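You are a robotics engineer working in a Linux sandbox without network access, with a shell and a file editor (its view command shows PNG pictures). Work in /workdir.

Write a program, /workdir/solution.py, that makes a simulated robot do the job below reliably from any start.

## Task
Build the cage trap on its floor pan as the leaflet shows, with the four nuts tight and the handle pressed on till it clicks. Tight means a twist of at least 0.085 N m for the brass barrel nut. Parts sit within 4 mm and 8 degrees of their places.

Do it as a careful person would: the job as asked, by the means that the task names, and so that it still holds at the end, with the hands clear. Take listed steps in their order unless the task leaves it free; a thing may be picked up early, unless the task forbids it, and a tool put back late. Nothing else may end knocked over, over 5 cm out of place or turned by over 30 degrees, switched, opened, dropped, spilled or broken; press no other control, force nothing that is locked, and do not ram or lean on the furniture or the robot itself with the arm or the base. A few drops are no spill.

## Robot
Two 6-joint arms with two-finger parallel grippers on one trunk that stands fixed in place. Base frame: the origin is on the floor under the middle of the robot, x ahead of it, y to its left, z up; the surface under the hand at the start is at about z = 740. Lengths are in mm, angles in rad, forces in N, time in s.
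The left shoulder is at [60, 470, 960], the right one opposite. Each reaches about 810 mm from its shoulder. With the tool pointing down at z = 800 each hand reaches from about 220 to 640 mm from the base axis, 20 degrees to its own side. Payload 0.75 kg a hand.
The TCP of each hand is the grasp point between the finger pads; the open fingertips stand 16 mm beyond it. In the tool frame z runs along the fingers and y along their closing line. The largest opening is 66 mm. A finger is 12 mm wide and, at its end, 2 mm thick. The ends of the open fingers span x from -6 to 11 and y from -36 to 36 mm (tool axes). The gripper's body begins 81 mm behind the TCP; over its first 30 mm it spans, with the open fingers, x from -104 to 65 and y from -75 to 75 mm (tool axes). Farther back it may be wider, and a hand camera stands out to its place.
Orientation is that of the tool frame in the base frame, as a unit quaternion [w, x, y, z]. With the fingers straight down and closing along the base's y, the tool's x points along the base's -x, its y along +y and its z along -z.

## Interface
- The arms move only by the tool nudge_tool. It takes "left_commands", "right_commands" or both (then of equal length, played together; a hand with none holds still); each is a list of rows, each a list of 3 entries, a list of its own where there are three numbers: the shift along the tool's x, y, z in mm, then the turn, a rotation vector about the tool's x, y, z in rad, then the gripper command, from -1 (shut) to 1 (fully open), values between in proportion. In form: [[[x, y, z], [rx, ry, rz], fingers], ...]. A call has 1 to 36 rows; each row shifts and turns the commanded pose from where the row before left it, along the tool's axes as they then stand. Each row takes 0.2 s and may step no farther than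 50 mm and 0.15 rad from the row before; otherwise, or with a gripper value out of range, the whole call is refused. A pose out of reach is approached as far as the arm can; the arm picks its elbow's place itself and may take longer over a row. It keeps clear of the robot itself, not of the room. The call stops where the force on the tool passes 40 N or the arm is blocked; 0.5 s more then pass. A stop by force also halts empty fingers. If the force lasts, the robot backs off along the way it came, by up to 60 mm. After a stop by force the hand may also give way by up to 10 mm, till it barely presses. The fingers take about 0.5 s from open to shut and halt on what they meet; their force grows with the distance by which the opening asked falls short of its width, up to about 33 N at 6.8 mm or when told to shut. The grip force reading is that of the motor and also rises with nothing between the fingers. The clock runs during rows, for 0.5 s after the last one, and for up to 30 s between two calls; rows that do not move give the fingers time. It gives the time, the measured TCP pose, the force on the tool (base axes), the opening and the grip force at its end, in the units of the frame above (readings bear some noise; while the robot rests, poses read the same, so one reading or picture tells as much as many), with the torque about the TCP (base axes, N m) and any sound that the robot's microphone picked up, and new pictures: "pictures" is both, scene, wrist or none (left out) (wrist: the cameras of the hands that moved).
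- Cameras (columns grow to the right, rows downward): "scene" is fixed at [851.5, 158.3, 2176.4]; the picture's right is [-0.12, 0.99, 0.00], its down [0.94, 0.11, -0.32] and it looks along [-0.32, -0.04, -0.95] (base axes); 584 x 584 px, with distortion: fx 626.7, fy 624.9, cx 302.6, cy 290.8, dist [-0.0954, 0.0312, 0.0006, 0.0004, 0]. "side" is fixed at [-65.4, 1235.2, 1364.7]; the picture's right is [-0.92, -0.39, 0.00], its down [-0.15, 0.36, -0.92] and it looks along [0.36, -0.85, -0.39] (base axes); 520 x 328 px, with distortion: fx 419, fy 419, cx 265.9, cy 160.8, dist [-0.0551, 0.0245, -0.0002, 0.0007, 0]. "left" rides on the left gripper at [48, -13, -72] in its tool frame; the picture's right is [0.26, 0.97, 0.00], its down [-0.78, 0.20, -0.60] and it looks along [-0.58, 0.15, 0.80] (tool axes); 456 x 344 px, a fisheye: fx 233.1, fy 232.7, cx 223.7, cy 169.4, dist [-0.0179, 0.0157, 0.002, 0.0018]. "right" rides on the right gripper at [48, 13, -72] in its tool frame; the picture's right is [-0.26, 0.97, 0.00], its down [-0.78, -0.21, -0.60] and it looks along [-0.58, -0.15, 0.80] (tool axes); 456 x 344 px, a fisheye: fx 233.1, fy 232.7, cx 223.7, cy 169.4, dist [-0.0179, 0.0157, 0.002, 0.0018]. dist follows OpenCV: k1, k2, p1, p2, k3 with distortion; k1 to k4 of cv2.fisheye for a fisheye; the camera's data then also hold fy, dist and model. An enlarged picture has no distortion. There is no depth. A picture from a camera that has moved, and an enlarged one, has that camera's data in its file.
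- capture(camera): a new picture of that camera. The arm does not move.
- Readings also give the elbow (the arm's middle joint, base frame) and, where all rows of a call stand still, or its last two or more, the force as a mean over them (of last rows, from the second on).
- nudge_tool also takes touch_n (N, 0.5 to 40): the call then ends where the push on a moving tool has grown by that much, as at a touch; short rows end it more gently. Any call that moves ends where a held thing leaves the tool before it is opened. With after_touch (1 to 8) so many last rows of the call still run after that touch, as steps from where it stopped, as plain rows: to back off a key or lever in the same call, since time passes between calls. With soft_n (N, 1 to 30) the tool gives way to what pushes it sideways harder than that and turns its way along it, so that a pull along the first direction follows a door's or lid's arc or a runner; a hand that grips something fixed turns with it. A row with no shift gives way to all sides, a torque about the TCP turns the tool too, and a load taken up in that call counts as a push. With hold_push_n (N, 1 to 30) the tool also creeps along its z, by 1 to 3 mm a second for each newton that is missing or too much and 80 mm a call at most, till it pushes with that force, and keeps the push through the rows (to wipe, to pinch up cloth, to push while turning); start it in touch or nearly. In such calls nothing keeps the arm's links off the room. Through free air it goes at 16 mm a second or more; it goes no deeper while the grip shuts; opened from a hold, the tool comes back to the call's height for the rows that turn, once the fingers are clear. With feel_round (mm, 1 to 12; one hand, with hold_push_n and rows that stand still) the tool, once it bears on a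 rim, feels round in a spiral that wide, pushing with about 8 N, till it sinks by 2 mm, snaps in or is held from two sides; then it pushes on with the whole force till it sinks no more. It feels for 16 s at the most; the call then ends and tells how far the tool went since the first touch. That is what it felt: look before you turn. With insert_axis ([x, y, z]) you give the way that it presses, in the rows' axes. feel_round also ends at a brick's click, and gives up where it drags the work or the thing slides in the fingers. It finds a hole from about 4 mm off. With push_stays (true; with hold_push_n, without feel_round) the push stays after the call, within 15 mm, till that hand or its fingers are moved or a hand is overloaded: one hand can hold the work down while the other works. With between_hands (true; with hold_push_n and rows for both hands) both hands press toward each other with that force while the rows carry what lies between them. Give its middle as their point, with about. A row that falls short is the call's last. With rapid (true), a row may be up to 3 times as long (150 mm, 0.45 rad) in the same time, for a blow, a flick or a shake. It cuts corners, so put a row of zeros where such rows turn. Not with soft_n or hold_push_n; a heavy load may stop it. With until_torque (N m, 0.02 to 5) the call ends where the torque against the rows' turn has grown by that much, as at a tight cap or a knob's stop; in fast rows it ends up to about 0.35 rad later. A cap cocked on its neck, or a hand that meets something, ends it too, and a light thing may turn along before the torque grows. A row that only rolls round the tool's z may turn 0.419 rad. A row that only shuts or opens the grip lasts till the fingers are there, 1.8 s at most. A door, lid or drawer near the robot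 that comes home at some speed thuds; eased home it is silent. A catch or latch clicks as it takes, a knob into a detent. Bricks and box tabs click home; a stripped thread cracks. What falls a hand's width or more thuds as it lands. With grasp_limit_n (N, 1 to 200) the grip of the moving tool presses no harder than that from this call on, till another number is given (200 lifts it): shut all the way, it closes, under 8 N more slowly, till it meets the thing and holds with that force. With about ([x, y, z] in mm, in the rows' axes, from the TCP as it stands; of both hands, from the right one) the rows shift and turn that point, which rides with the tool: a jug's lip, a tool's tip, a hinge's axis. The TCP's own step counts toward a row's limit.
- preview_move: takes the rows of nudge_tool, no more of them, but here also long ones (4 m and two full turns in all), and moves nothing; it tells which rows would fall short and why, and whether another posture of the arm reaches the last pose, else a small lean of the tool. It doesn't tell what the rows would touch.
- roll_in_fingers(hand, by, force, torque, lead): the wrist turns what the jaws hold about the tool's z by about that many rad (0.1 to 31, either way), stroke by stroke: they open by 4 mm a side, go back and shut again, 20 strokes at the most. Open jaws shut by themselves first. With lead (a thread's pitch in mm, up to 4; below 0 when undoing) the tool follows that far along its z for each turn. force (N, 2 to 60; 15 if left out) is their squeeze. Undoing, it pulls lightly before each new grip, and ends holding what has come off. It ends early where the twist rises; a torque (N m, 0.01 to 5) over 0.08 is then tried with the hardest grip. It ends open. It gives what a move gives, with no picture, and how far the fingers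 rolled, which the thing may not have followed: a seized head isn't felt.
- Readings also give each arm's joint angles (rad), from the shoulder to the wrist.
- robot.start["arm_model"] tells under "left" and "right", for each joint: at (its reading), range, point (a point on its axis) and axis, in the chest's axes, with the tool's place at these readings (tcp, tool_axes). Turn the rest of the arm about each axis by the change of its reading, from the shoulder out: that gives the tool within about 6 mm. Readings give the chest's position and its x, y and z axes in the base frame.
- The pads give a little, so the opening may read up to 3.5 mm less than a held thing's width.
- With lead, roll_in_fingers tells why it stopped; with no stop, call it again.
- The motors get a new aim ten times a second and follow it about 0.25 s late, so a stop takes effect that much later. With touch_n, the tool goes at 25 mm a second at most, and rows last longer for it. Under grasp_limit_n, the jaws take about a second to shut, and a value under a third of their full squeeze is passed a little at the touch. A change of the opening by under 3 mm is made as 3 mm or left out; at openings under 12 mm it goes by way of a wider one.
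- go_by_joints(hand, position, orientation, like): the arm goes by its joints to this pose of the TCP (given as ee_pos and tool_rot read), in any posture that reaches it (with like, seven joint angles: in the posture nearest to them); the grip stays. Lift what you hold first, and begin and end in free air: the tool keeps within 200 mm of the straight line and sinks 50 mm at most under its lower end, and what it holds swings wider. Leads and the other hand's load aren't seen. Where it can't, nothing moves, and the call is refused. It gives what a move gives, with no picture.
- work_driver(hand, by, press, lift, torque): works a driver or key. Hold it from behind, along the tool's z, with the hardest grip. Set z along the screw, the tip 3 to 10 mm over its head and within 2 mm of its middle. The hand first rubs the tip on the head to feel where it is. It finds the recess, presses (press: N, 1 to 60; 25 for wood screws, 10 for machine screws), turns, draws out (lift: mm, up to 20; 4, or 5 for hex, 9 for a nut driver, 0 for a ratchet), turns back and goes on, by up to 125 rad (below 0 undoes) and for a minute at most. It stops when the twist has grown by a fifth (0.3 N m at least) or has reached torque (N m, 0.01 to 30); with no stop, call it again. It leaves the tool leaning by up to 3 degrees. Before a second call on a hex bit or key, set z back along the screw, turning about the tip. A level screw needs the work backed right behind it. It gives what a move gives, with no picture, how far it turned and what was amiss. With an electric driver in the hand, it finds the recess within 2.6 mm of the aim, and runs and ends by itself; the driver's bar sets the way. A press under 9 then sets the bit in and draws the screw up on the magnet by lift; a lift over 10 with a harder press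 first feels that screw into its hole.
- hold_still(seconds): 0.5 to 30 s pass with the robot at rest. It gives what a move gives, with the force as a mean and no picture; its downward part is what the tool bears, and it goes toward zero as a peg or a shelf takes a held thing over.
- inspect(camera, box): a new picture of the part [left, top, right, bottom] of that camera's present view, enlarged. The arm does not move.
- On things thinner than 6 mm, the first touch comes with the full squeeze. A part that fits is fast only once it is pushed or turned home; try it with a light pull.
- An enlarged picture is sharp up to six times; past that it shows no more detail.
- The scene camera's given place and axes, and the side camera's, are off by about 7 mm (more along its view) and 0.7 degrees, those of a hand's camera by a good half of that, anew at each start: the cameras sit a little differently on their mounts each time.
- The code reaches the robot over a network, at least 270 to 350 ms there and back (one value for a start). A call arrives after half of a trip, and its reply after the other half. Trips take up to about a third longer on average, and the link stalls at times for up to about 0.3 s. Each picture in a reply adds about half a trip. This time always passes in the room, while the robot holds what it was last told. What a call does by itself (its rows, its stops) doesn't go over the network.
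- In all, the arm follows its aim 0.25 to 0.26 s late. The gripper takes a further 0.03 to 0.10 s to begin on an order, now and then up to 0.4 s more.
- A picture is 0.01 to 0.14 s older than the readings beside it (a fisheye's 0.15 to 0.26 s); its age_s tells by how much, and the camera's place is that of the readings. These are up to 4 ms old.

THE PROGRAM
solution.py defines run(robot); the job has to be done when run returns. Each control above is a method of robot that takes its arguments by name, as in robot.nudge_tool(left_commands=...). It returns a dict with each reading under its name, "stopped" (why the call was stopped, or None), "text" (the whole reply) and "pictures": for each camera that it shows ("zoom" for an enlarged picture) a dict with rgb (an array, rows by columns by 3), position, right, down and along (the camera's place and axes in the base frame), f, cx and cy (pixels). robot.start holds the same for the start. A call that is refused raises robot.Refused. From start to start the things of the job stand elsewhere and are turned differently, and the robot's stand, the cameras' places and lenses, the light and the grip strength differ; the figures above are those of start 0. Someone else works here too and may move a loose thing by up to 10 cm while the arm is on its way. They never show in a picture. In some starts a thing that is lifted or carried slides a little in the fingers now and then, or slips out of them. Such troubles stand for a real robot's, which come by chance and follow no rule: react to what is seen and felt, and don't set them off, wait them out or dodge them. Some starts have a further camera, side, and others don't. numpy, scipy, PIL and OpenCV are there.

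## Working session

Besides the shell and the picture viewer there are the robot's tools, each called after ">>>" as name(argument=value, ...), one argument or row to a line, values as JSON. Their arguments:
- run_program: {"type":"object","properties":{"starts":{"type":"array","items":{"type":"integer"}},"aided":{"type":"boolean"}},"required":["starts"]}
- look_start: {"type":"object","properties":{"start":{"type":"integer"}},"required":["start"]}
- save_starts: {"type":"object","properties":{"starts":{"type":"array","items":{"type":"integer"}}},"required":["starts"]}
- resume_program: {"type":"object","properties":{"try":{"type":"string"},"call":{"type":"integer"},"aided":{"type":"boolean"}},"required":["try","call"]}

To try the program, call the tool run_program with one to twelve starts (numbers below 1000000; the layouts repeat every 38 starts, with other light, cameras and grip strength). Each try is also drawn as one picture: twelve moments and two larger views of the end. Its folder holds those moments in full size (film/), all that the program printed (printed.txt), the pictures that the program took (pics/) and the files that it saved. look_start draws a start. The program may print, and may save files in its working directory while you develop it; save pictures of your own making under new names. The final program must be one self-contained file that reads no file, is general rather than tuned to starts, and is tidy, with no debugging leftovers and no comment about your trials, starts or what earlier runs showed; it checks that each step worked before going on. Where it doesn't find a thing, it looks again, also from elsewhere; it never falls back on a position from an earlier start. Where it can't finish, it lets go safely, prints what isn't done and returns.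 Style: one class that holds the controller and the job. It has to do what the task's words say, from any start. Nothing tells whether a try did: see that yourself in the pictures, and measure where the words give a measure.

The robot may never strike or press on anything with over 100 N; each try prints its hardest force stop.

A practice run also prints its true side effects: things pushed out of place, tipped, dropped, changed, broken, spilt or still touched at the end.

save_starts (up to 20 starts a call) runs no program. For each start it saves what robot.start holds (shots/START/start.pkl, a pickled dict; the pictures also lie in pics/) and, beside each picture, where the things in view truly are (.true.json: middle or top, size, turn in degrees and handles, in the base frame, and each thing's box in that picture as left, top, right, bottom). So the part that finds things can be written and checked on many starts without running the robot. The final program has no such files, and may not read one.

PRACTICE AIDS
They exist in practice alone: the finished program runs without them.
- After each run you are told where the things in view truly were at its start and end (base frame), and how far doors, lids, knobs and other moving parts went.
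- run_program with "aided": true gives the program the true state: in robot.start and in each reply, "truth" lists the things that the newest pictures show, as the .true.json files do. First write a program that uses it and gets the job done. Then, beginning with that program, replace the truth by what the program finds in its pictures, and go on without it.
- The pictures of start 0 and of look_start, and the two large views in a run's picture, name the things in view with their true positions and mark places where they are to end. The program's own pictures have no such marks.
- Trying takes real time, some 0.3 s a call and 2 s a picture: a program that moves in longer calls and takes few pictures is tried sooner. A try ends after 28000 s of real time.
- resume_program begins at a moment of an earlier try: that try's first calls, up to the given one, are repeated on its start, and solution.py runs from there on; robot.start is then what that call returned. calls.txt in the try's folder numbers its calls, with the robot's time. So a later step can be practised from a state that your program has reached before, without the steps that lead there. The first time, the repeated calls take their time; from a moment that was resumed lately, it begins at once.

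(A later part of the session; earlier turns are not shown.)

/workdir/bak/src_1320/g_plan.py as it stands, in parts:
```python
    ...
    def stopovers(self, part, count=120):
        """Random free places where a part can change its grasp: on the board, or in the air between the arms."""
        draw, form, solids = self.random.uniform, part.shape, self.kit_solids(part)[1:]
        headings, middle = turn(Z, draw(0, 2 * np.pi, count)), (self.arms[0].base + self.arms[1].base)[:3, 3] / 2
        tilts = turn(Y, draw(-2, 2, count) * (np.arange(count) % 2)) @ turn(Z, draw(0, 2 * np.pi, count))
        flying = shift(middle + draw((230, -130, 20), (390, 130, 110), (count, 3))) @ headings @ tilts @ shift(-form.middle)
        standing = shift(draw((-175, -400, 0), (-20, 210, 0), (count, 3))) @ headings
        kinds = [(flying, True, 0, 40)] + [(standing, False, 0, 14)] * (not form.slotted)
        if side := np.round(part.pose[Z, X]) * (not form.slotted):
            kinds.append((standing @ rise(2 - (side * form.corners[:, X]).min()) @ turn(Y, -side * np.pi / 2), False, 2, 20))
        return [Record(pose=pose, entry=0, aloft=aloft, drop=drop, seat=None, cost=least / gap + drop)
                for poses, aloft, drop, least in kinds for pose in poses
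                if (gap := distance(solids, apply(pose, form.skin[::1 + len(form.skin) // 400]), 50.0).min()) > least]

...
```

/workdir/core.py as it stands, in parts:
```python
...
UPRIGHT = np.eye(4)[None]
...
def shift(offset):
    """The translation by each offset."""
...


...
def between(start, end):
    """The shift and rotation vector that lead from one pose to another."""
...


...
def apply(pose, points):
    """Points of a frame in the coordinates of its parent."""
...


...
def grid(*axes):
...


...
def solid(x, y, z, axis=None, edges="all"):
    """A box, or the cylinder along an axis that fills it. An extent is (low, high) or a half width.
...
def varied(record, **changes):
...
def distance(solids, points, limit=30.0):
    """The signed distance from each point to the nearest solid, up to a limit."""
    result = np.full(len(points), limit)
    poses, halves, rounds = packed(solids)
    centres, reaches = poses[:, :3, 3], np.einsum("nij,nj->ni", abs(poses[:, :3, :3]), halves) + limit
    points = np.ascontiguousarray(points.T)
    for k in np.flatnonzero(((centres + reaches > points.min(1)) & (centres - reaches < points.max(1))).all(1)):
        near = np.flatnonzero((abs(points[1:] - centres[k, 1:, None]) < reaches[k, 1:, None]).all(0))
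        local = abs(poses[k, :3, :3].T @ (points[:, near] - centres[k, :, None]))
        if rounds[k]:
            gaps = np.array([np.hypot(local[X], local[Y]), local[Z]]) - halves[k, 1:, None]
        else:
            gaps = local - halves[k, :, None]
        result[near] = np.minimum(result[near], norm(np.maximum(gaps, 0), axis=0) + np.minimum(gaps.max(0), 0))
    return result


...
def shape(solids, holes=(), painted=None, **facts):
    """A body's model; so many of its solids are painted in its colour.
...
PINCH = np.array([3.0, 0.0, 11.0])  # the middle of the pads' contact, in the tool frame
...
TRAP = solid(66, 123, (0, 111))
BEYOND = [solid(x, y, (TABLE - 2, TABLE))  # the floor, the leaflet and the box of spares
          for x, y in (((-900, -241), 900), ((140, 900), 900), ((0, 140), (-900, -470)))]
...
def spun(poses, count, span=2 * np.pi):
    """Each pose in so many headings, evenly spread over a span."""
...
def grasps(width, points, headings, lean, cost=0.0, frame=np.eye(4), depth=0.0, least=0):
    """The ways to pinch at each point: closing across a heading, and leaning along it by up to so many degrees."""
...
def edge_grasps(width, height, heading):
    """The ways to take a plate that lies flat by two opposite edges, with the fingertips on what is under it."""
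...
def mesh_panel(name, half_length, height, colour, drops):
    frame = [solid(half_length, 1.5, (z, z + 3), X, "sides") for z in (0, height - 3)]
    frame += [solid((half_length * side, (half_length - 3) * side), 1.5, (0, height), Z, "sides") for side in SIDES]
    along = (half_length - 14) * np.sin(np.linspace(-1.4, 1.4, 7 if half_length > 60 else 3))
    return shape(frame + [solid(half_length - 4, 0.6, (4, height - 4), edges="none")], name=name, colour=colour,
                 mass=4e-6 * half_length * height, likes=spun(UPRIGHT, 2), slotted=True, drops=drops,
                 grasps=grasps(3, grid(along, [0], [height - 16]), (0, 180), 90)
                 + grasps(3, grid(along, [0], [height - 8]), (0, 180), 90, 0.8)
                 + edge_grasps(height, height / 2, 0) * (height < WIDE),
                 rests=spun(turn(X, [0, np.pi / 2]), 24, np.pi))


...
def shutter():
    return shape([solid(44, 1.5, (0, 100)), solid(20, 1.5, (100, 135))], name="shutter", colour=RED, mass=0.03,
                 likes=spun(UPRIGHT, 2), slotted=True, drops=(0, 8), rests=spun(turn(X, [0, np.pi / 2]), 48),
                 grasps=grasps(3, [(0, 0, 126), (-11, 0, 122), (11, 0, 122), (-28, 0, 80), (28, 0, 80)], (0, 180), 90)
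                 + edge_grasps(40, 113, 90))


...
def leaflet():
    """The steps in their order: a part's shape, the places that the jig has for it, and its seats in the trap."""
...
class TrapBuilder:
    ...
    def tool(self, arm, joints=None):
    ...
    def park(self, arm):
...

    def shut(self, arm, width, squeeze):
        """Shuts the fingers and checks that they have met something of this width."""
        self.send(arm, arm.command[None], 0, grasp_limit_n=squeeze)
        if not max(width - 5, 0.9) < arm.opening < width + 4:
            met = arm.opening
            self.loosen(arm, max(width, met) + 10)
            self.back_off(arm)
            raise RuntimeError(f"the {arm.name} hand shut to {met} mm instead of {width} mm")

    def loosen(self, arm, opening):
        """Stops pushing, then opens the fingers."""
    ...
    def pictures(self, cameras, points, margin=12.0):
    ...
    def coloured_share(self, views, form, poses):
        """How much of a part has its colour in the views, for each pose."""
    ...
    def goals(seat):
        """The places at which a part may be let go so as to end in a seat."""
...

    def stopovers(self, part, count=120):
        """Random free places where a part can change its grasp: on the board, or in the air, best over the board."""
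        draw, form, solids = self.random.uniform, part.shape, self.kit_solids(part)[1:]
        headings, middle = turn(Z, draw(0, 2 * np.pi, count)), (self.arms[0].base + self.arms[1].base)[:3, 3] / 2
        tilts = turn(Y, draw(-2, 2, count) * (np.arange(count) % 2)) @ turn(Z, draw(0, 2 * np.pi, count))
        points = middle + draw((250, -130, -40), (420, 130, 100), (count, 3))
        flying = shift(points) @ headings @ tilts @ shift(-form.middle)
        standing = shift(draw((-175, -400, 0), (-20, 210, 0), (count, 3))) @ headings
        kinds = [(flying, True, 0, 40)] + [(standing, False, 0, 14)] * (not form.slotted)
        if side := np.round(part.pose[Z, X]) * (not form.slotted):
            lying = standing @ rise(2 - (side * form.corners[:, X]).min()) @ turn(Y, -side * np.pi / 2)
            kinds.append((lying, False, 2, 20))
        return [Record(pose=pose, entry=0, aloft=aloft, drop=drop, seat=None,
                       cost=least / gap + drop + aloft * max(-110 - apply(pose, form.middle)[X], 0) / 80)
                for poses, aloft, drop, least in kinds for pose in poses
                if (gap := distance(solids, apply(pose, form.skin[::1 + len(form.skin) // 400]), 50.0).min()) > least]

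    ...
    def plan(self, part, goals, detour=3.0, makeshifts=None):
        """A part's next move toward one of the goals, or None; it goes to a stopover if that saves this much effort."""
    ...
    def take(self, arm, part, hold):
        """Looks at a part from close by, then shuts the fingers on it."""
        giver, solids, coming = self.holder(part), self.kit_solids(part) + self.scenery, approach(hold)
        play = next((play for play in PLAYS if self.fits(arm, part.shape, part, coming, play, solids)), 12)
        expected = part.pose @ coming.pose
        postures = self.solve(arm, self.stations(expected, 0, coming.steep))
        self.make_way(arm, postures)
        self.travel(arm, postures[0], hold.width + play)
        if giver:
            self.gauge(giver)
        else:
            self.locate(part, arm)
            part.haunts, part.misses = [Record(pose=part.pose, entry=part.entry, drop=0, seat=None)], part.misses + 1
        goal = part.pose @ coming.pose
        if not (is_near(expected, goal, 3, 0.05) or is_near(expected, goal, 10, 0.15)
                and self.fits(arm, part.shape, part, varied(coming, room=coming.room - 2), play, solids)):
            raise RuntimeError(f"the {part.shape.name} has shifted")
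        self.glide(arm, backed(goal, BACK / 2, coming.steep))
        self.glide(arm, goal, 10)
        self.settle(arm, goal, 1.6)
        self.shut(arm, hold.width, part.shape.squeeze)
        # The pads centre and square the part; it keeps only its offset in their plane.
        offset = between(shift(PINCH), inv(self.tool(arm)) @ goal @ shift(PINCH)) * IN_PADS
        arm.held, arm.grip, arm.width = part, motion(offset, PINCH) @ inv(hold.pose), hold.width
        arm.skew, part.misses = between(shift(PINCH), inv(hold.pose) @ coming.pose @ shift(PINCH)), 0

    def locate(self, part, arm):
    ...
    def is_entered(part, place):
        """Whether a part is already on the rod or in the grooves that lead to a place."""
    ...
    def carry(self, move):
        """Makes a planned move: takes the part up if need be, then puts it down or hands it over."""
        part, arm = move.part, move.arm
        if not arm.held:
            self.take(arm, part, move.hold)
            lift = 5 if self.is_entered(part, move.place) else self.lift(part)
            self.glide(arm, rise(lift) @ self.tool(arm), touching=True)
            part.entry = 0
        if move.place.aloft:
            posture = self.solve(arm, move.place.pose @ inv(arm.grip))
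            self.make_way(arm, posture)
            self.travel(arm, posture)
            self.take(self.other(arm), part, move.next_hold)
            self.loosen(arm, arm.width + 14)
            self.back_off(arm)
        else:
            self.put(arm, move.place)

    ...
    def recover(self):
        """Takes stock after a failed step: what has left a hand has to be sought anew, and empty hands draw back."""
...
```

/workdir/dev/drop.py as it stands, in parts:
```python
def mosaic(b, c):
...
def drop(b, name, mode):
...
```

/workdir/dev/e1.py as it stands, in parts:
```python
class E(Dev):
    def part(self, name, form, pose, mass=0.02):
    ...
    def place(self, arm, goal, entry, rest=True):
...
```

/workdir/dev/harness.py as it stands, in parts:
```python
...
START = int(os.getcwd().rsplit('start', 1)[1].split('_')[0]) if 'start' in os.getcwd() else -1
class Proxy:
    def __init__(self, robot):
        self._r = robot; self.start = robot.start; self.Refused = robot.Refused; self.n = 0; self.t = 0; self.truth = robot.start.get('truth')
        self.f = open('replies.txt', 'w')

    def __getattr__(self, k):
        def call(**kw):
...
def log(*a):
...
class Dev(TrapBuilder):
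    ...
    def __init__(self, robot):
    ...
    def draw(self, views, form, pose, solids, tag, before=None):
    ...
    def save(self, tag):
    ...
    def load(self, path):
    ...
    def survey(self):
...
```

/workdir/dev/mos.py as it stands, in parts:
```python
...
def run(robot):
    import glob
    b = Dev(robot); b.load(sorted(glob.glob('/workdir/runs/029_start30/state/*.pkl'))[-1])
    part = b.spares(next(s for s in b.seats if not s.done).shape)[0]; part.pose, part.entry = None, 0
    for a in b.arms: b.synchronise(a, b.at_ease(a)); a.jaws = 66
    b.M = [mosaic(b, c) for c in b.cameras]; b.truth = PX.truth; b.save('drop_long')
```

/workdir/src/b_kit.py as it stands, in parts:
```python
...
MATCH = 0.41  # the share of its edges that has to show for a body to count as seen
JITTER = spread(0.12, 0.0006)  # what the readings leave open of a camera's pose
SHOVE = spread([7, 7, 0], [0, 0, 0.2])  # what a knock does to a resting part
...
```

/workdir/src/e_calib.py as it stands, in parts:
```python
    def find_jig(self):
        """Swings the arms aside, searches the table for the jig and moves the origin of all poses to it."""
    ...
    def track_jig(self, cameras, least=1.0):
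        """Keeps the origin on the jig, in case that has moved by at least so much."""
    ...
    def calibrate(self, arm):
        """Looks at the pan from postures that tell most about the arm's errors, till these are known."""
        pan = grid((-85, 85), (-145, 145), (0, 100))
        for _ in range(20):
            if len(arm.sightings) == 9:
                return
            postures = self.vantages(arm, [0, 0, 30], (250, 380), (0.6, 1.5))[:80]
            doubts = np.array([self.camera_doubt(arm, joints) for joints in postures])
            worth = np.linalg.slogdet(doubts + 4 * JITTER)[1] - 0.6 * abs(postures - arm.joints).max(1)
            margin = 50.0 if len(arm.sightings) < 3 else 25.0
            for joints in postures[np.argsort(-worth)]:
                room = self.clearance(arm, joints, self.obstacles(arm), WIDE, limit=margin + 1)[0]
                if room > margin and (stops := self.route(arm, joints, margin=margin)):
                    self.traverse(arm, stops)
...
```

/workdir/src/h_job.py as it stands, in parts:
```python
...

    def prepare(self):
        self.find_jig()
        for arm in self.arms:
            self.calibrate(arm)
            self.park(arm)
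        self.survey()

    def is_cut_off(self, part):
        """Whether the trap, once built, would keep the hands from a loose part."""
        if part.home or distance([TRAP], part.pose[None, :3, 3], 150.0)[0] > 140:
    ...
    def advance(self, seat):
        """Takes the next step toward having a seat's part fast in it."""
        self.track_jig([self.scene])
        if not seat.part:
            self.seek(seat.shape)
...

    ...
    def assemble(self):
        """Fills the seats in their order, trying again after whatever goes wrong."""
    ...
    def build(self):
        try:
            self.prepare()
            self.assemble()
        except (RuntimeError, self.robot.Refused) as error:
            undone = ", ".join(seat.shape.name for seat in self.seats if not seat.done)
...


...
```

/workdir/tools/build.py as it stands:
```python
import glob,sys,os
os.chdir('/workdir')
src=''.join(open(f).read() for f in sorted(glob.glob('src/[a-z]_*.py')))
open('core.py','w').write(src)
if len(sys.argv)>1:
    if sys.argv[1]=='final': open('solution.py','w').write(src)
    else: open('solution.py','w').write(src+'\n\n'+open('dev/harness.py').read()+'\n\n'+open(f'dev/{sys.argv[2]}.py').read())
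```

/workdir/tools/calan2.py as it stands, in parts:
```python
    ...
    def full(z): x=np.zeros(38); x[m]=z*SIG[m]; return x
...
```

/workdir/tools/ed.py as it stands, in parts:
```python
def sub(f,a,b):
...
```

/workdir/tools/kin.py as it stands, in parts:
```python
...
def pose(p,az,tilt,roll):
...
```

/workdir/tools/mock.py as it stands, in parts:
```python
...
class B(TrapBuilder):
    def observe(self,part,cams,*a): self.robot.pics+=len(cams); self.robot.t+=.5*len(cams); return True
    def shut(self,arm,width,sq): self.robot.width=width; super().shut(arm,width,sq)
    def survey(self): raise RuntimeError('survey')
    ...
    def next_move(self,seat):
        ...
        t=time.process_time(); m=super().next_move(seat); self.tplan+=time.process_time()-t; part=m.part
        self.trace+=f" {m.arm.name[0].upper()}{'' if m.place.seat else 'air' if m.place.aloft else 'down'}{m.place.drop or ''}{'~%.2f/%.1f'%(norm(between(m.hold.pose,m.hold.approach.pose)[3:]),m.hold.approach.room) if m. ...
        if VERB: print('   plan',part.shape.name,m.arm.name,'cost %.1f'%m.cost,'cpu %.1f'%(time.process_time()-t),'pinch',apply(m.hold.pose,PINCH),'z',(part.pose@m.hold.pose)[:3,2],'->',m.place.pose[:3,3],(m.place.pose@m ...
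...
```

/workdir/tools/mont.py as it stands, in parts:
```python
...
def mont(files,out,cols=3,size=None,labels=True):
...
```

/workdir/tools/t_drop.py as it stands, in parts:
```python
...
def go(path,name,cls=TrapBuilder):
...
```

```bash
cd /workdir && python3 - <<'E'
import sys; sys.path.insert(0,'tools')
from ed import *
sub('dev/harness.py','''    def __init__(self, robot):
        global PX
        PX = Proxy(robot)
        super().__init__(PX)
''','''    def __init__(self, robot, state=None):
        global PX
        PX = Proxy(robot)
        if state: self.robot = PX; self.load(state)
        else: super().__init__(PX)
''')
sub('dev/mos.py',"b = Dev(robot); b.load(sorted(glob.glob('/workdir/runs/029_start30/state/*.pkl'))[-1])","b = Dev(robot, sorted(glob.glob('/workdir/runs/029_start30/state/*.pkl'))[-1])")
sub('src/h_job.py','''    def prepare(self):
        self.find_jig()
        for arm in self.arms:
            self.calibrate(arm)
            self.park(arm)
        self.survey()
''','''    def prepare(self):
        """Finds the jig and calibrates the arms, as far as that is still to be done."""
        if not self.scenery:
            self.find_jig()
        for arm in self.arms:
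            if len(arm.sightings) < SIGHTINGS:
                self.calibrate(arm)
                self.park(arm)
''')
sub('src/h_job.py','''        self.track_jig([self.scene])
''','''        self.prepare()
        self.track_jig([self.scene])
''')
sub('src/h_job.py','''            self.prepare()
            self.assemble()''','''            self.assemble()''')
sub('src/e_calib.py','len(arm.sightings) == 9','len(arm.sightings) >= SIGHTINGS')
sub('src/b_kit.py','''JITTER = ''','''SIGHTINGS = 9  # how many views of the jig calibrate an arm
JITTER = ''')
E
cat src/d_vision.py; python3 tools/build.py dev mos
```

```text
    # ------------------------------------------------------------ pictures

    def camera_pose(self, camera, joints=None):
        return (self.tool(camera, joints) if camera.moves else camera.base) @ camera.mount

    @staticmethod
    def raw_pixels(camera, local):
        """Where points of a camera's frame lie in its whole picture."""
        lens = camera.lens
        angle = np.arctan2(norm(local[..., :2], axis=-1, keepdims=True), local[..., 2:])
        radius = angle if lens.get("model") == "fisheye" else np.tan(np.minimum(angle, 1.0))
        k1, k2 = lens.get("dist", (0, 0))[:2]
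        radius = radius * (1 + k1 * radius ** 2 + k2 * radius ** 4)
        return unit(local[..., :2]) * radius * lens["f"] + [lens["cx"], lens["cy"]]

    def look(self, camera, points, margin=12.0):
        """An enlarged picture of these points and a margin (mm) round them, or None if they are out of view."""
        if camera.moves and time.process_time() > self.read_at + 1:  # a resting arm creeps
            self.note(self.robot.hold_still(seconds=0.5))
        local = apply(inv(self.camera_pose(camera)), points)
        size = np.array(camera.lens["rgb"].shape[1::-1])
        pixels, border = self.raw_pixels(camera, local), margin * camera.lens["f"] / norm(local, axis=1).mean()
        low, high = np.clip([pixels.min(0) - border, pixels.max(0) + border], 0, size)
        if (high - low).min() < 1.2 * border:
            return None
        side = np.clip((high - low).max(), size.max() / 6, 250 if camera.moves else size.min())
        corner = np.clip((low + high - side) / 2, 0, size - side)
        picture = self.robot.inspect(camera=camera.name, box=[int(v) for v in (*corner, *(corner + side))])
        return self.new_view(camera, picture["pictures"]["zoom"])

    def pictures(self, cameras, points, margin=12.0):
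        return [view for view in (self.look(camera, points, margin) for camera in cameras) if view]

    def new_view(self, camera, picture):
        """A picture with its camera's pose and with the arms as they stood in it."""
        arms = [each for arm in self.arms for each in self.arm_solids(arm, lens=arm is not camera)]
        return Record(camera=camera, joints=camera.joints, pose=self.camera_pose(camera), arms=arms, maps={},
                      image=picture["rgb"].astype(np.float32), focal=picture["f"],
                      centre=np.array([picture["cx"], picture["cy"]]) - 0.5, size=np.array(picture["rgb"].shape[1::-1]))

    @staticmethod
    def project(view, points, pose=np.eye(4)):
        local = apply(inv(view.pose) @ pose, points)
        return local[..., :2] / np.maximum(local[..., 2:], 1) * view.focal + view.centre

    def outline(self, view, form, pose, solids):
        """The edge points of a shape that a view should show, with their pixels and normals."""
        eye = view.pose[:3, 3]
        points, tangents = apply(pose, form.edges[:, :3]), form.edges[:, 3:6] @ pose[:3, :3].T
        points = points + form.edges[:, 6:] * unit(np.cross(tangents, eye - points))
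        pixels = self.project(view, points)
        normals = unit(self.project(view, points + 0.1 * tangents) - pixels)[:, ::-1] * [-1, 1]
        slants = np.round(np.arctan2(normals[:, 1], normals[:, 0]) * 8 / np.pi).astype(int) % 8
        keep = np.flatnonzero(((pixels > 5) & (pixels < view.size - 6)).all(1))
        keep = self.random.permutation(keep)[:3000]
        keep = keep[~hidden(solids + view.arms + placed(pose, form.solids), points[keep], eye)]
        cells = (pixels[keep] // 4) @ [8, 8000] + slants[keep]
        keep = keep[np.sort(np.unique(cells, return_index=True)[1])]
        return Record(view=view, points=points[keep], pixels=pixels[keep], normals=normals[keep], slants=slants[keep])

    @staticmethod
    def edge_map(view, blur):
        """For eight directions, how much more edge there is near each pixel than around it."""
        if not view.maps:
            image = cv2.GaussianBlur(view.image, (0, 0), 0.9)
            across, down = cv2.Sobel(image, -1, 1, 0) / 4, cv2.Sobel(image, -1, 0, 1) / 4
            xx, xy, yy = (across * across).sum(2), (across * down).sum(2), (down * down).sum(2)
            strength = np.clip((np.sqrt(xx + yy) - 5) / 25, 0, 1)
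            view.maps[0] = [np.float32(strength * ((c * c * xx + 2 * c * s * xy + s * s * yy) / (xx + yy + 1e-3)) ** 4)
                            for c, s in ((np.cos(a), np.sin(a)) for a in np.arange(8, dtype=np.float32) * np.pi / 8)]
        if blur not in view.maps:
            near = [cv2.GaussianBlur(layer, (0, 0), blur) for layer in view.maps[0]]
            window = (8 * blur + 9,) * 2
            view.maps[blur] = np.array([layer - cv2.blur(layer, window) for layer in near])
            view.maps[blur] *= np.hypot(1, blur / 1.5)
            view.maps[blur][:, [0, -1]] = view.maps[blur][:, :, [0, -1]] = 0
        return view.maps[blur]

    def rate(self, outlines, motions, blur, count=160):
        """How well the outlines lie on edges after each motion."""
        total = np.zeros(len(motions))
        for line in outlines:
            pixels = self.project(line.view, line.points[:count], motions)
            pixels = np.clip(pixels + 0.5, 0, line.view.size - 1).astype(int)
            values = self.edge_map(line.view, blur)[line.slants[:count], pixels[..., 1], pixels[..., 0]]
            total += values.sum(1) * max(1, len(line.points) / count)
        return total / max(sum(len(line.points) for line in outlines), 20)

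    @staticmethod
    def slopes(line, pivot):
        """How many pixels each edge point moves along its normal for each component of a step."""
        local = apply(inv(line.view.pose), line.points)
        ahead = -(line.normals * local[:, :2]).sum(1) / local[:, Z]
        slope = (np.c_[line.normals, ahead] * line.view.focal / local[:, 2:]) @ line.view.pose[:3, :3].T
        return np.c_[slope, np.cross(line.points - pivot, slope)]

    @staticmethod
    def crossings(line, reach):
        """The offsets (pixels) and strengths of the edges along each point's normal."""
        steps = np.arange(-reach - 2, reach + 3)
        tangents = line.normals[:, None, ::-1] * [1, -1]
        track = line.pixels[:, None] + steps[:, None] * line.normals[:, None]
        strips = np.array([cv2.remap(line.view.image, np.float32(track + side * tangents), None, cv2.INTER_LINEAR,
                                     borderMode=cv2.BORDER_REPLICATE) for side in (-2, 0, 2)])
        change = norm(strips.mean(0)[:, 2:] - strips.mean(0)[:, :-2], axis=2)
        before, peak, after = change[:, :-2], change[:, 1:-1], change[:, 2:]
        askew = norm(strips[2] - strips[0], axis=2)[:, 2:-2]
        is_peak = (peak > before) & (peak >= after)
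        offsets = steps[2:-2] + is_peak * 0.5 * (before - after) / np.minimum(before - 2 * peak + after, -1e-6)
        return offsets, is_peak * np.clip((peak - 0.7 * askew - 4) / 20, 0, 1)

    def hunt(self, outlines, pivot, prior):
        """The step within a prior that lays the outlines on edges best, by a narrowing random search."""
        root = np.linalg.cholesky(prior)
        slopes = np.concatenate([self.slopes(line, pivot) for line in outlines]) @ root
        _, widths, axes = np.linalg.svd(slopes / np.sqrt(len(slopes)), full_matrices=False)
        best, reach = np.zeros((1, 6)), np.full(6, 1.2)
        for blur in [size for size in (8, 4, 2) if size < widths[0] / 2] + [2, 1, 1]:
            count = int(np.clip(60 * np.prod(np.maximum(reach * widths / blur, 1)), 600, 12000))
            tries = np.r_[best, best[np.arange(count) % len(best)] + self.random.normal(size=(count, 6)) * reach]
            scores = np.concatenate([self.rate(outlines, motion(batch @ axes @ root.T, pivot), blur)
                                     for batch in np.array_split(tries, 1 + count // 1500)])
            best = tries[np.argsort(0.002 * (tries ** 2).sum(1) - scores)[:6 * blur]]
            reach = np.minimum(0.9 * blur / (widths + 1e-9), 0.6)
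        return best[0] @ axes @ root.T

    def align(self, views, form, pose, prior, solids, pivot=None, search=True):
        """Fits a shape's pose to the edges in the views; the prior is that of a step about the pivot."""
        pivot = apply(pose, form.middle) if pivot is None else pivot
        fit = Record(pose=pose, step=np.zeros(6), match=0.0, count=0, information=np.zeros((6, 6)), covariance=prior)
        for blur in [None] * search + [2.0, 1.1, 0.8]:
            outlines = [self.outline(view, form, fit.pose, solids) for view in views]
            outlines = [line for line in outlines if len(line.points) > 8]
            if not outlines:
                break
            if blur is None:
                fit.step = self.hunt(outlines, pivot, prior)
            else:
                self.refine(fit, outlines, pivot + fit.step[:3], prior, blur)
            fit.pose = motion(fit.step, pivot) @ pose
        return fit

    def refine(self, fit, outlines, pivot, prior, blur):
        """Improves a fit by least squares over the edges near its outlines, weighted by how near they are."""
        slopes = np.concatenate([self.slopes(line, pivot) for line in outlines])
        offsets, strengths = np.concatenate([self.crossings(line, int(3 * blur + 1)) for line in outlines], 1)
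        offsets += (slopes @ fit.step)[:, None]
        trust = min(1.0, 60 / len(slopes))  # neighbouring points share their errors
        for _ in range(8):
            weights = strengths * np.exp(-0.5 * ((offsets - (slopes @ fit.step)[:, None]) / blur) ** 2)
            weights /= weights.sum(1, keepdims=True) + 0.15
            fit.information = trust * slopes.T @ (slopes * weights.sum(1, keepdims=True)) / blur ** 2
            fit.covariance = inv(fit.information + inv(prior))
            fit.step = fit.covariance @ (trust * slopes.T @ (weights * offsets).sum(1) / blur ** 2)
        fit.match, fit.count = weights.sum() / len(slopes), len(slopes)

    # ------------------------------------------------------------ calibration

    def sensitivity(self, camera, joints):
        """How a camera's pose changes with the errors of its base, its joints' zeros and its mount."""
        pose = self.camera_pose(camera, joints)
        pivots, axes = hinges(self.frames(camera, joints)) if camera.moves else np.zeros((2, 6, 3))
        pivots, axes = np.r_[[camera.base[:3, 3]] * 3, pivots], np.r_[np.eye(3), axes]
        turns = np.c_[np.cross(axes, pose[:3, 3] - pivots), axes]
        return np.c_[np.eye(6, 3), turns.T, np.kron(np.eye(2), pose[:3, :3])]

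    def camera_doubt(self, camera, joints):
        slopes = self.sensitivity(camera, joints)
        return slopes @ camera.covariance @ slopes.T + JITTER

    def register(self, views):
        """Fits the jig in views from one standpoint, and recalibrates their camera if it is found."""
        camera, pose = views[0].camera, views[0].pose
        prior = 2 * self.camera_doubt(camera, views[0].joints)
        fit = self.align(views, self.jig.shape, np.eye(4), prior, self.kit_solids(self.jig), pose[:3, 3])
        for view in views:
            view.maps.clear()
        if fit.match < MATCH or fit.count < 150:
            return False
        weight = np.linalg.solve(np.eye(6) + fit.information @ JITTER, fit.information)
        measured = np.linalg.solve(fit.information + inv(spread(50, 0.3)), inv(fit.covariance) @ fit.step)
        camera.sightings.append((views[0].joints, inv(motion(measured, pose[:3, 3])) @ pose, weight))
        self.recalibrate(camera)
        for view in views:
            view.pose = self.camera_pose(camera, view.joints)
        return True

    def recalibrate(self, camera):
        """Finds the errors that explain all of a camera's sightings best, discounting stray ones."""
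        for round_ in range(6):
            information, pull = np.diag(camera.doubt ** -2), -camera.error / camera.doubt ** 2
            for joints, pose, weight in camera.sightings:
                miss, slopes = between(self.camera_pose(camera, joints), pose), self.sensitivity(camera, joints)
                if round_ > 1:
                    weight = weight / (1 + miss @ weight @ miss / 30)
                information += slopes.T @ weight @ slopes
                pull += slopes.T @ weight @ miss
            camera.covariance = inv(information)
            camera.error = camera.error + camera.covariance @ pull
            camera.base = motion(camera.error[:6], camera.nominal_base[:3, 3]) @ camera.nominal_base
            camera.zero, camera.mount = camera.error[6:12], camera.nominal_mount @ motion(camera.error[12:])
```

>>> resume_program(
  try="029_start30",
  call=336,
  aided=true,
)

```text
start 30: the program ran to its end; ended at 598 s after 34 calls; force stops 0; side effects: none; picture: runs/031_start30/film.png
truly, at the start (base frame, mm): yellow treadle middle [325.0, 132.0, 778.0], turned -90.0 degrees; orange bait cup middle [582.0, -55.0, 771.0], turned 25.0 degrees; grooved corner post middle [388.0, -193.0, 810.0], turned -90.0 degrees; grooved corner post middle [388.0, -255.0, 810.0], turned -90.0 degrees; grooved corner post middle [388.0, -317.0, 810.0], turned -90.0 degrees; grooved corner post middle [388.0, -379.0, 810.0], turned -90.0 degrees; long green side panel middle [555.0, 310.0, 808.0], turned -90.0 degrees; long green side panel middle [490.0, 310.0, 808.0], turned -90.0 degrees; green end panel middle [365.0, 395.0, 808.0], turned 0.0 degrees; low grey bait guard middle [365.0, 325.0, 789.0], turned 0.0 degrees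; red drop shutter middle [365.0, 252.0, 825.0], turned 0.0 degrees; trap roof middle [515.0, -290.0, 786.0], turned -90.0 degrees; blue trigger lever middle [359.0, 39.0, 766.0], turned 22.0 degrees; brass barrel nut middle [290.0, -335.0, 766.0], turned 177.0 degrees; brass barrel nut middle [428.0, -391.0, 766.0], turned 154.0 degrees; brass barrel nut middle [327.0, -329.0, 766.0], turned -49.0 degrees
truly, at the end (base frame, mm): yellow treadle middle [470.0, 3.0, 773.0], turned -90.0 degrees; orange bait cup middle [469.0, 92.0, 774.0], turned 106.0 degrees; grooved corner post middle [520.0, 117.0, 813.0], turned -179.0 degrees; grooved corner post middle [519.0, -98.0, 813.0], turned 89.0 degrees; grooved corner post middle [422.0, 118.0, 813.0], turned -90.0 degrees; grooved corner post middle [421.0, -97.0, 813.0], turned 0.0 degrees; long green side panel middle [483.0, 318.0, 775.0], turned -86.0 degrees; long green side panel middle [522.0, 10.0, 815.0], turned -90.0 degrees; green end panel middle [365.0, 395.0, 808.0], turned 0.0 degrees; low grey bait guard middle [470.0, 62.0, 792.0], turned 180.0 degrees; red drop shutter middle [365.0, 251.0, 825.0], turned 0.0 degrees; trap roof middle [515.0, -290.0, 786.0], turned -90.0 degrees; blue trigger lever middle [359.0, 39.0, 766.0], turned 22.0 degrees; brass barrel nut middle [290.0, -335.0, 766.0], turned 177.0 degrees; brass barrel nut middle [428.0, -391.0, 766.0], turned 154.0 degrees; brass barrel nut middle [327.0, -329.0, 766.0], turned -49.0 degrees
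```

```bash
cd /workdir/tools && cat > t_drop2.py <<'E'
from t_drop import *
from mont import mont
class B(TrapBuilder):
    def recognise(self,views,form,spot,*a):
        t=time.time(); fit=super().recognise(views,form,spot,*a); print('  ',form.name,spot,apply(fit.pose,form.middle),fit.pose[2,:3],round(fit.match,2),round(fit.score,2),fit.count,'share %.2f'%self.coloured_share(views,form,fit.pose),'%.1fs'%(time.time()-t)); return fit
if __name__=='__main__':
    b,p=go('031_start30/state/*long.pkl','long',B)
    ims=[cv2.resize(v.image.astype(np.uint8)[:,:,::-1],(400,400)) for v in b.pictures(b.cameras,np.array([[13,308,17.]]),130)]
    mont(ims,'/workdir/v/a.png',3)
    b,p=go('028_start62/state/*guard.pkl','guard',B)
E
OMP_NUM_THREADS=1 timeout 500 python3 t_drop2.py
```

```text
   long panel [ 102.   -454.     48.82] [ 106.   -489.     47.54] [0.23 0.25 0.94] 0.27 0.07 560 share 0.68 4.1s
   long panel [  82.   -352.     48.82] [  63.6  -297.08   28.76] [ 0.03  0.97 -0.24] 0.46 0.03 588 share 0.23 3.9s
   long panel [ 60.   250.     1.49] [ 12.46 307.52  16.94] [-0.01  1.    0.  ] 0.79 0.15 747 share 0.28 3.9s
   long panel [  26.   -294.     14.59] [  63.36 -301.65   27.89] [ 0.01  0.96 -0.26] 0.47 0.04 631 share 0.28 4.0s
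   long panel [ 146.   -394.     48.82] [ 104.61 -444.41   52.71] [ 0.27 -0.15  0.95] 0.25 0.07 525 share 0.49 3.7s
   long panel [  34.   -416.     48.82] [  83.   -452.05   52.38] [0.17 0.25 0.95] 0.26 0.07 555 share 0.61 4.0s
   long panel [ 146.   -324.     48.82] [ 110.27 -385.17   63.11] [-0. -0.  1.] 0.22 0.04 475 share 0.35 3.6s
   long panel [  74.   -208.     14.59] [  63.45 -254.41   15.52] [0.2  0.97 0.11] 0.48 0.05 337 share 0.31 4.2s
   long panel [-30.   374.     1.49] [ 12.61 307.52  17.19] [-0.01  1.    0.01] 0.81 0.15 723 share 0.26 3.6s
   long panel [ 70.   372.     1.49] [ 12.56 307.47  17.14] [-0.01  1.    0.  ] 0.8 0.14 701 share 0.25 3.5s
survey 46.9 None
   bait guard [-148.     36.      1.49] [-161.33   52.62    7.51] [ 0.07  0.99 -0.1 ] 0.66 0.22 722 share 0.67 2.5s
survey 12.2 (array([-175.84,   79.83,   10.68]), array([[ 0.88,  0.46,  0.07],
       [-0.01, -0.12,  0.99],
       [ 0.47, -0.88, -0.1 ]]))
```

View /workdir/v/a.png

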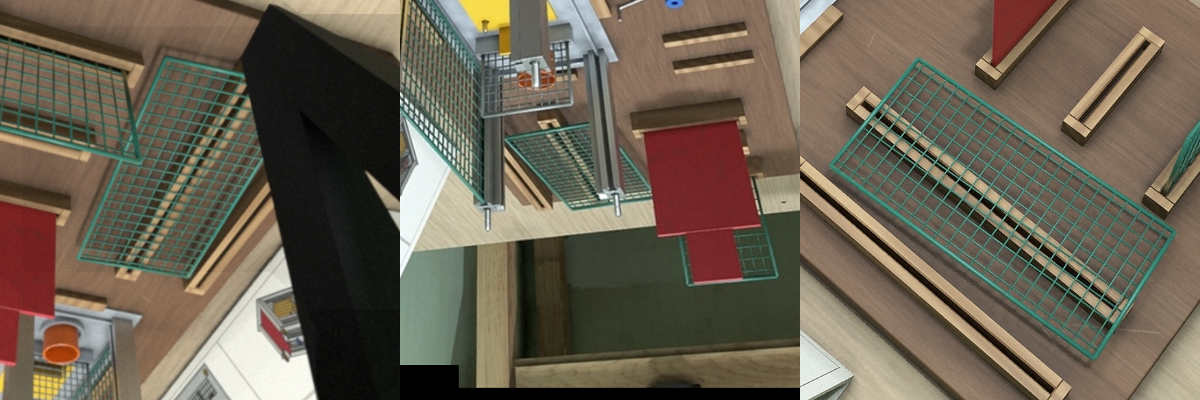

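```bash
cd /workdir && python3 - <<'E'
import sys; sys.path.insert(0,'tools')
from ed import *
sub('src/b_kit.py','''likes=spun(UPRIGHT, 2), slotted=True, drops=drops,
''','''likes=spun(UPRIGHT, 2), slotted=True, drops=drops, distinct=0.11,
''')
sub('src/b_kit.py','''                 + edge_grasps(height, height / 2, 0)''','''                 + grasps(3, grid(along[::2], [0], [10]), (0, 180), 180, 0.8, least=90)
                 + edge_grasps(height, height / 2, 0)''')
sub('src/b_kit.py','''                 + edge_grasps(40, 113, 90))''','''                 + grasps(3, grid((-32, 32), [0], (12, 50)), (0, 180), 180, 1.5, least=90) + edge_grasps(40, 113, 90))''')
sub('src/c_motion.py','''    def shut(self, arm, width, squeeze):
        """Shuts the fingers and checks that they have met something of this width."""''','''    def shut(self, arm, width, squeeze, skew=0.0):
        """Shuts the fingers and checks that they have met something of this width, which may stand askew in them."""''')
sub('src/c_motion.py','< arm.opening < width + 4:','< arm.opening < width + 4 + 20 * skew:')
sub('src/h_job.py','''        self.shut(arm, hold.width, part.shape.squeeze)
''','''        arm.skew = between(shift(PINCH), inv(hold.pose) @ coming.pose @ shift(PINCH))
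        self.shut(arm, hold.width, part.shape.squeeze, part.shape.slotted * norm(arm.skew[3:]))
''')
sub('src/h_job.py','''        arm.skew, part.misses = between(shift(PINCH), inv(hold.pose) @ coming.pose @ shift(PINCH)), 0
''','''        part.pose, part.misses = self.tool(arm) @ arm.grip, 0
''')
sub('src/h_job.py','''            self.take(arm, part, move.hold)
            lift = 5 if self.is_entered(part, move.place) else self.lift(part)
''','''            bottom = apply(part.pose, part.shape.skin)[:, Z].min()
            lift = 5 if self.is_entered(part, move.place) else self.lift(part)
            self.take(arm, part, move.hold)
            lift += max(bottom - apply(part.pose, part.shape.skin)[:, Z].min(), 0)  # it squares up as it comes free
''')
sub('src/g_plan.py','''        return [Record(pose=pose, entry=0, aloft=aloft, drop=drop, seat=None,
                       cost=least / gap + drop + aloft * max(-110 - apply(pose, form.middle)[X], 0) / 80)
''','''        return [Record(pose=pose, entry=0, aloft=aloft, drop=drop, seat=None,
                       cost=least / gap + drop + aloft * distance([HANDY], apply(pose, form.middle[None]), 300)[0] / 60)
''')
sub('src/g_plan.py','draw((250, -130, -40), (420, 130, 100), (count, 3))','draw((250, -130, -80), (420, 130, 100), (count, 3))')
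sub('src/g_plan.py','def stopovers(self, part, count=120)','def stopovers(self, part, count=160)')
sub('src/b_kit.py','''BEYOND = ''','''HANDY = solid((-120, 60), 300, (0, 170))  # where a part is best handed over
BEYOND = ''')
sub('src/g_plan.py','on the board, or in the air, best over the board.','on the board, or in the air between the arms.')
sub('src/g_plan.py','form.middle[None]), 300)[0] / 60','form.middle[None]), 3e2)[0] / 60')
sub('tools/mock.py','def shut(self,arm,width,sq): self.robot.width=width; super().shut(arm,width,sq)','def shut(self,arm,width,*sq): self.robot.width=width; super().shut(arm,width,*sq)\n    def prepare(self): pass')
sub('tools/mock.py',"""'air' if m.place.aloft""","""'air%d/%d'%tuple(apply(m.place.pose,part.shape.middle)[::2]) if m.place.aloft""")
sub('src/a_head.py','result = np.full(len(points), limit)','result = np.full(len(points), float(limit))')
sub('src/g_plan.py','form.middle[None]), 3e2)[0] / 60','form.middle[None]), 300)[0] / 60')
E
python3 tools/build.py; awk 'length>120' core.py; cd tools; (OMP_NUM_THREADS=1 timeout -s INT 400 python3 mock.py 1 3 27 > ../v/m1.txt 2>&1 &  OMP_NUM_THREADS=1 timeout -s INT 400 python3 mock.py 2 12 29 > ../v/m2.txt 2>&1; wait); cat ../v/m1.txt ../v/m2.txt | cut -c1-600
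```

```text
1 (50, 50) OK sim 988 calls 443 pics 166 cpu 27 plan 18 route 3  |trea L |cup L |guar L |post Ldown[lever] Rdown L,  Rdown L,  L,  R |pane L,  L |pane L |roof Rair-91/177 L |nut L (l5.2/0),  R (l1.3/45),  Rdown L (l5.2/0),  R (l2.0/23) |hand Rair-111/169 L3.0 |leve L |shut L
3 (50, -150) OK sim 904 calls 400 pics 148 cpu 19 plan 10 route 3  |trea R |cup R |guar L |post Rdown L,  R,  R,  R |pane Lair-101/135 R,  L |pane L |roof R |nut L (l1.9/45),  R (r3.0/8),  R (l2.7/8),  R (r5.2/0) |hand R3.0 |leve R |shut Lair-81/162 R
27 (100, -50) OK sim 1004 calls 445 pics 168 cpu 41 plan 22 route 3  |trea L3 |cup L |guar L |post Rdown L,  Rdown R,  Rdown L,  R |pane L16,  L |pane L |roof Rair-154/174 L |nut Rdown L (l1.7/38),  R (r1.6/45),  R (l5.2/0),  R (r2.4/15) |hand Rair-140/149 L3.0 |leve R |shut Lair-135/171 R
2 (100, -150) OK sim 949 calls 424 pics 158 cpu 20 plan 11 route 4  |trea R3 |cup R |guar Lair-139/185 R |post Rdown L,  R,  R,  R |pane Lair-147/192 R16,  L8 |pane L8 |roof R |nut R (l0.9/45),  R (r2.1/30),  R (l2.1/38),  R (r5.2/0) |hand Rair-114/135 Ldown R3.0 |leve R |shut Lair-93/145 R
12 (150, 0) OK sim 1119 calls 509 pics 184 cpu 41 plan 22 route 4  |trea L3 DRAW45 |cup L |guar L |post Rdown[handle] Rdown L,  Rdown R,  Rdown L,  R |pane L16,  L |pane L |roof Rair-157/171 L |nut Rdown L (l1.8/30),  R (r1.0/45),  Rdown L (l5.2/0),  R (r2.0/30) |hand Rdown L3.0 |leve R |shut Lair-129/167 R
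29 (0, -50) OK sim 921 calls 413 pics 158 cpu 25 plan 16 route 4  |trea L |cup L |guar L |post Rdown[handle] Rdown L,  R,  R,  R |pane L,  L |pane L |roof R |nut Rdown L (l3.0/8),  R (r1.9/15),  R (l5.2/0),  R (r5.2/0) |hand R3.0 |leve R |shut Lair-106/150 R
```

```bash
cd /workdir && cat > dev/drop2.py <<E
$(sed -n 1,11p dev/drop.py)
E
cat >> dev/drop2.py <<'E'


class Job(Dev):
    plot = None

    def send(self, arm, commands, jaws=None, **k):
        names = [f.name for f in traceback.extract_stack()[-6:]]
        if self.plot is not None and arm.held and 'traverse' in names:
            n, self.plot = min(self.plot, len(commands) - 2), None
            with contextlib.suppress(RuntimeError):
                super().send(arm, commands[:n + 2], [0] * n + [arm.width + 8] * 2)
            super().send(arm, arm.command[None], 0)
            log('DROP at', apply(arm.held.pose, arm.held.shape.middle))
            raise RuntimeError('dropped')
        super().send(arm, commands, jaws, **k)

    def survey(self):
        if self.tag:
            self.M = [mosaic(self, c) for c in self.cameras]; self.truth = PX.truth; self.save('drop_' + self.tag); self.M = []; self.tag = None
        super().survey()

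    def advance(self, seat):
        if seat.failures > 5 or time.time() - T0 > 1750 or self.searches > 2: raise ValueError('limit')
        super().advance(seat)

    def watch(self, *a, **k):
        if self.searches > 1: raise ValueError('not found')
        super().watch(*a, **k)


def run(robot):
    b = Job(robot); b.tag = None; rng = np.random.default_rng(START)
    try:
        b.prepare(); b.survey(); b.parts = [p for p in b.parts if p.pose is not None]
        names = [['long', 'shutter', 'end'], ['shutter', 'long', 'guard'], ['end', 'guard', 'long'], ['guard', 'long', 'shutter'], ['long', 'roof', 'end']][START % 5]
        for name in names:
            kin = [p for p in b.parts if name in p.shape.name]; part = kin[START // 5 % len(kin)]; part.shape.drops = (0,)
            b.seats = [varied(p.home, shape=p.shape, part=None if p is part else p, done=p is not part, moves=0, failures=0, just_failed=False) for p in kin]
            seat = next(s for f, _, ss in leaflet() if f.name == part.shape.name for s in ss); seat.shape = part.shape
            log('=====', name); b.plot = int(rng.integers(2, 8)); b.tag = name
            while b.plot is not None:
                try: b.carry(b.plan(part, b.goals(seat)))
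                except RuntimeError: b.recover()
            try:
                b.assemble(); print(name, 'RECOVERED')
            except ValueError as e:
                print(name, 'FAILED', e); b.searches = 0
                if str(e) == 'limit' and time.time() - T0 > 1750: break
                for a in b.arms:
                    if a.held: b.loosen(a, 66)
                if part.pose is None: b.parts.remove(part) if 0 else setattr(b, 'parts', [p for p in b.parts if p is not part])
                part.misses = 0
    except Exception:
        log(traceback.format_exc()); print(traceback.format_exc()[-300:])
    log('END')
E
python3 tools/build.py dev drop2
```

```text
(no output)
```

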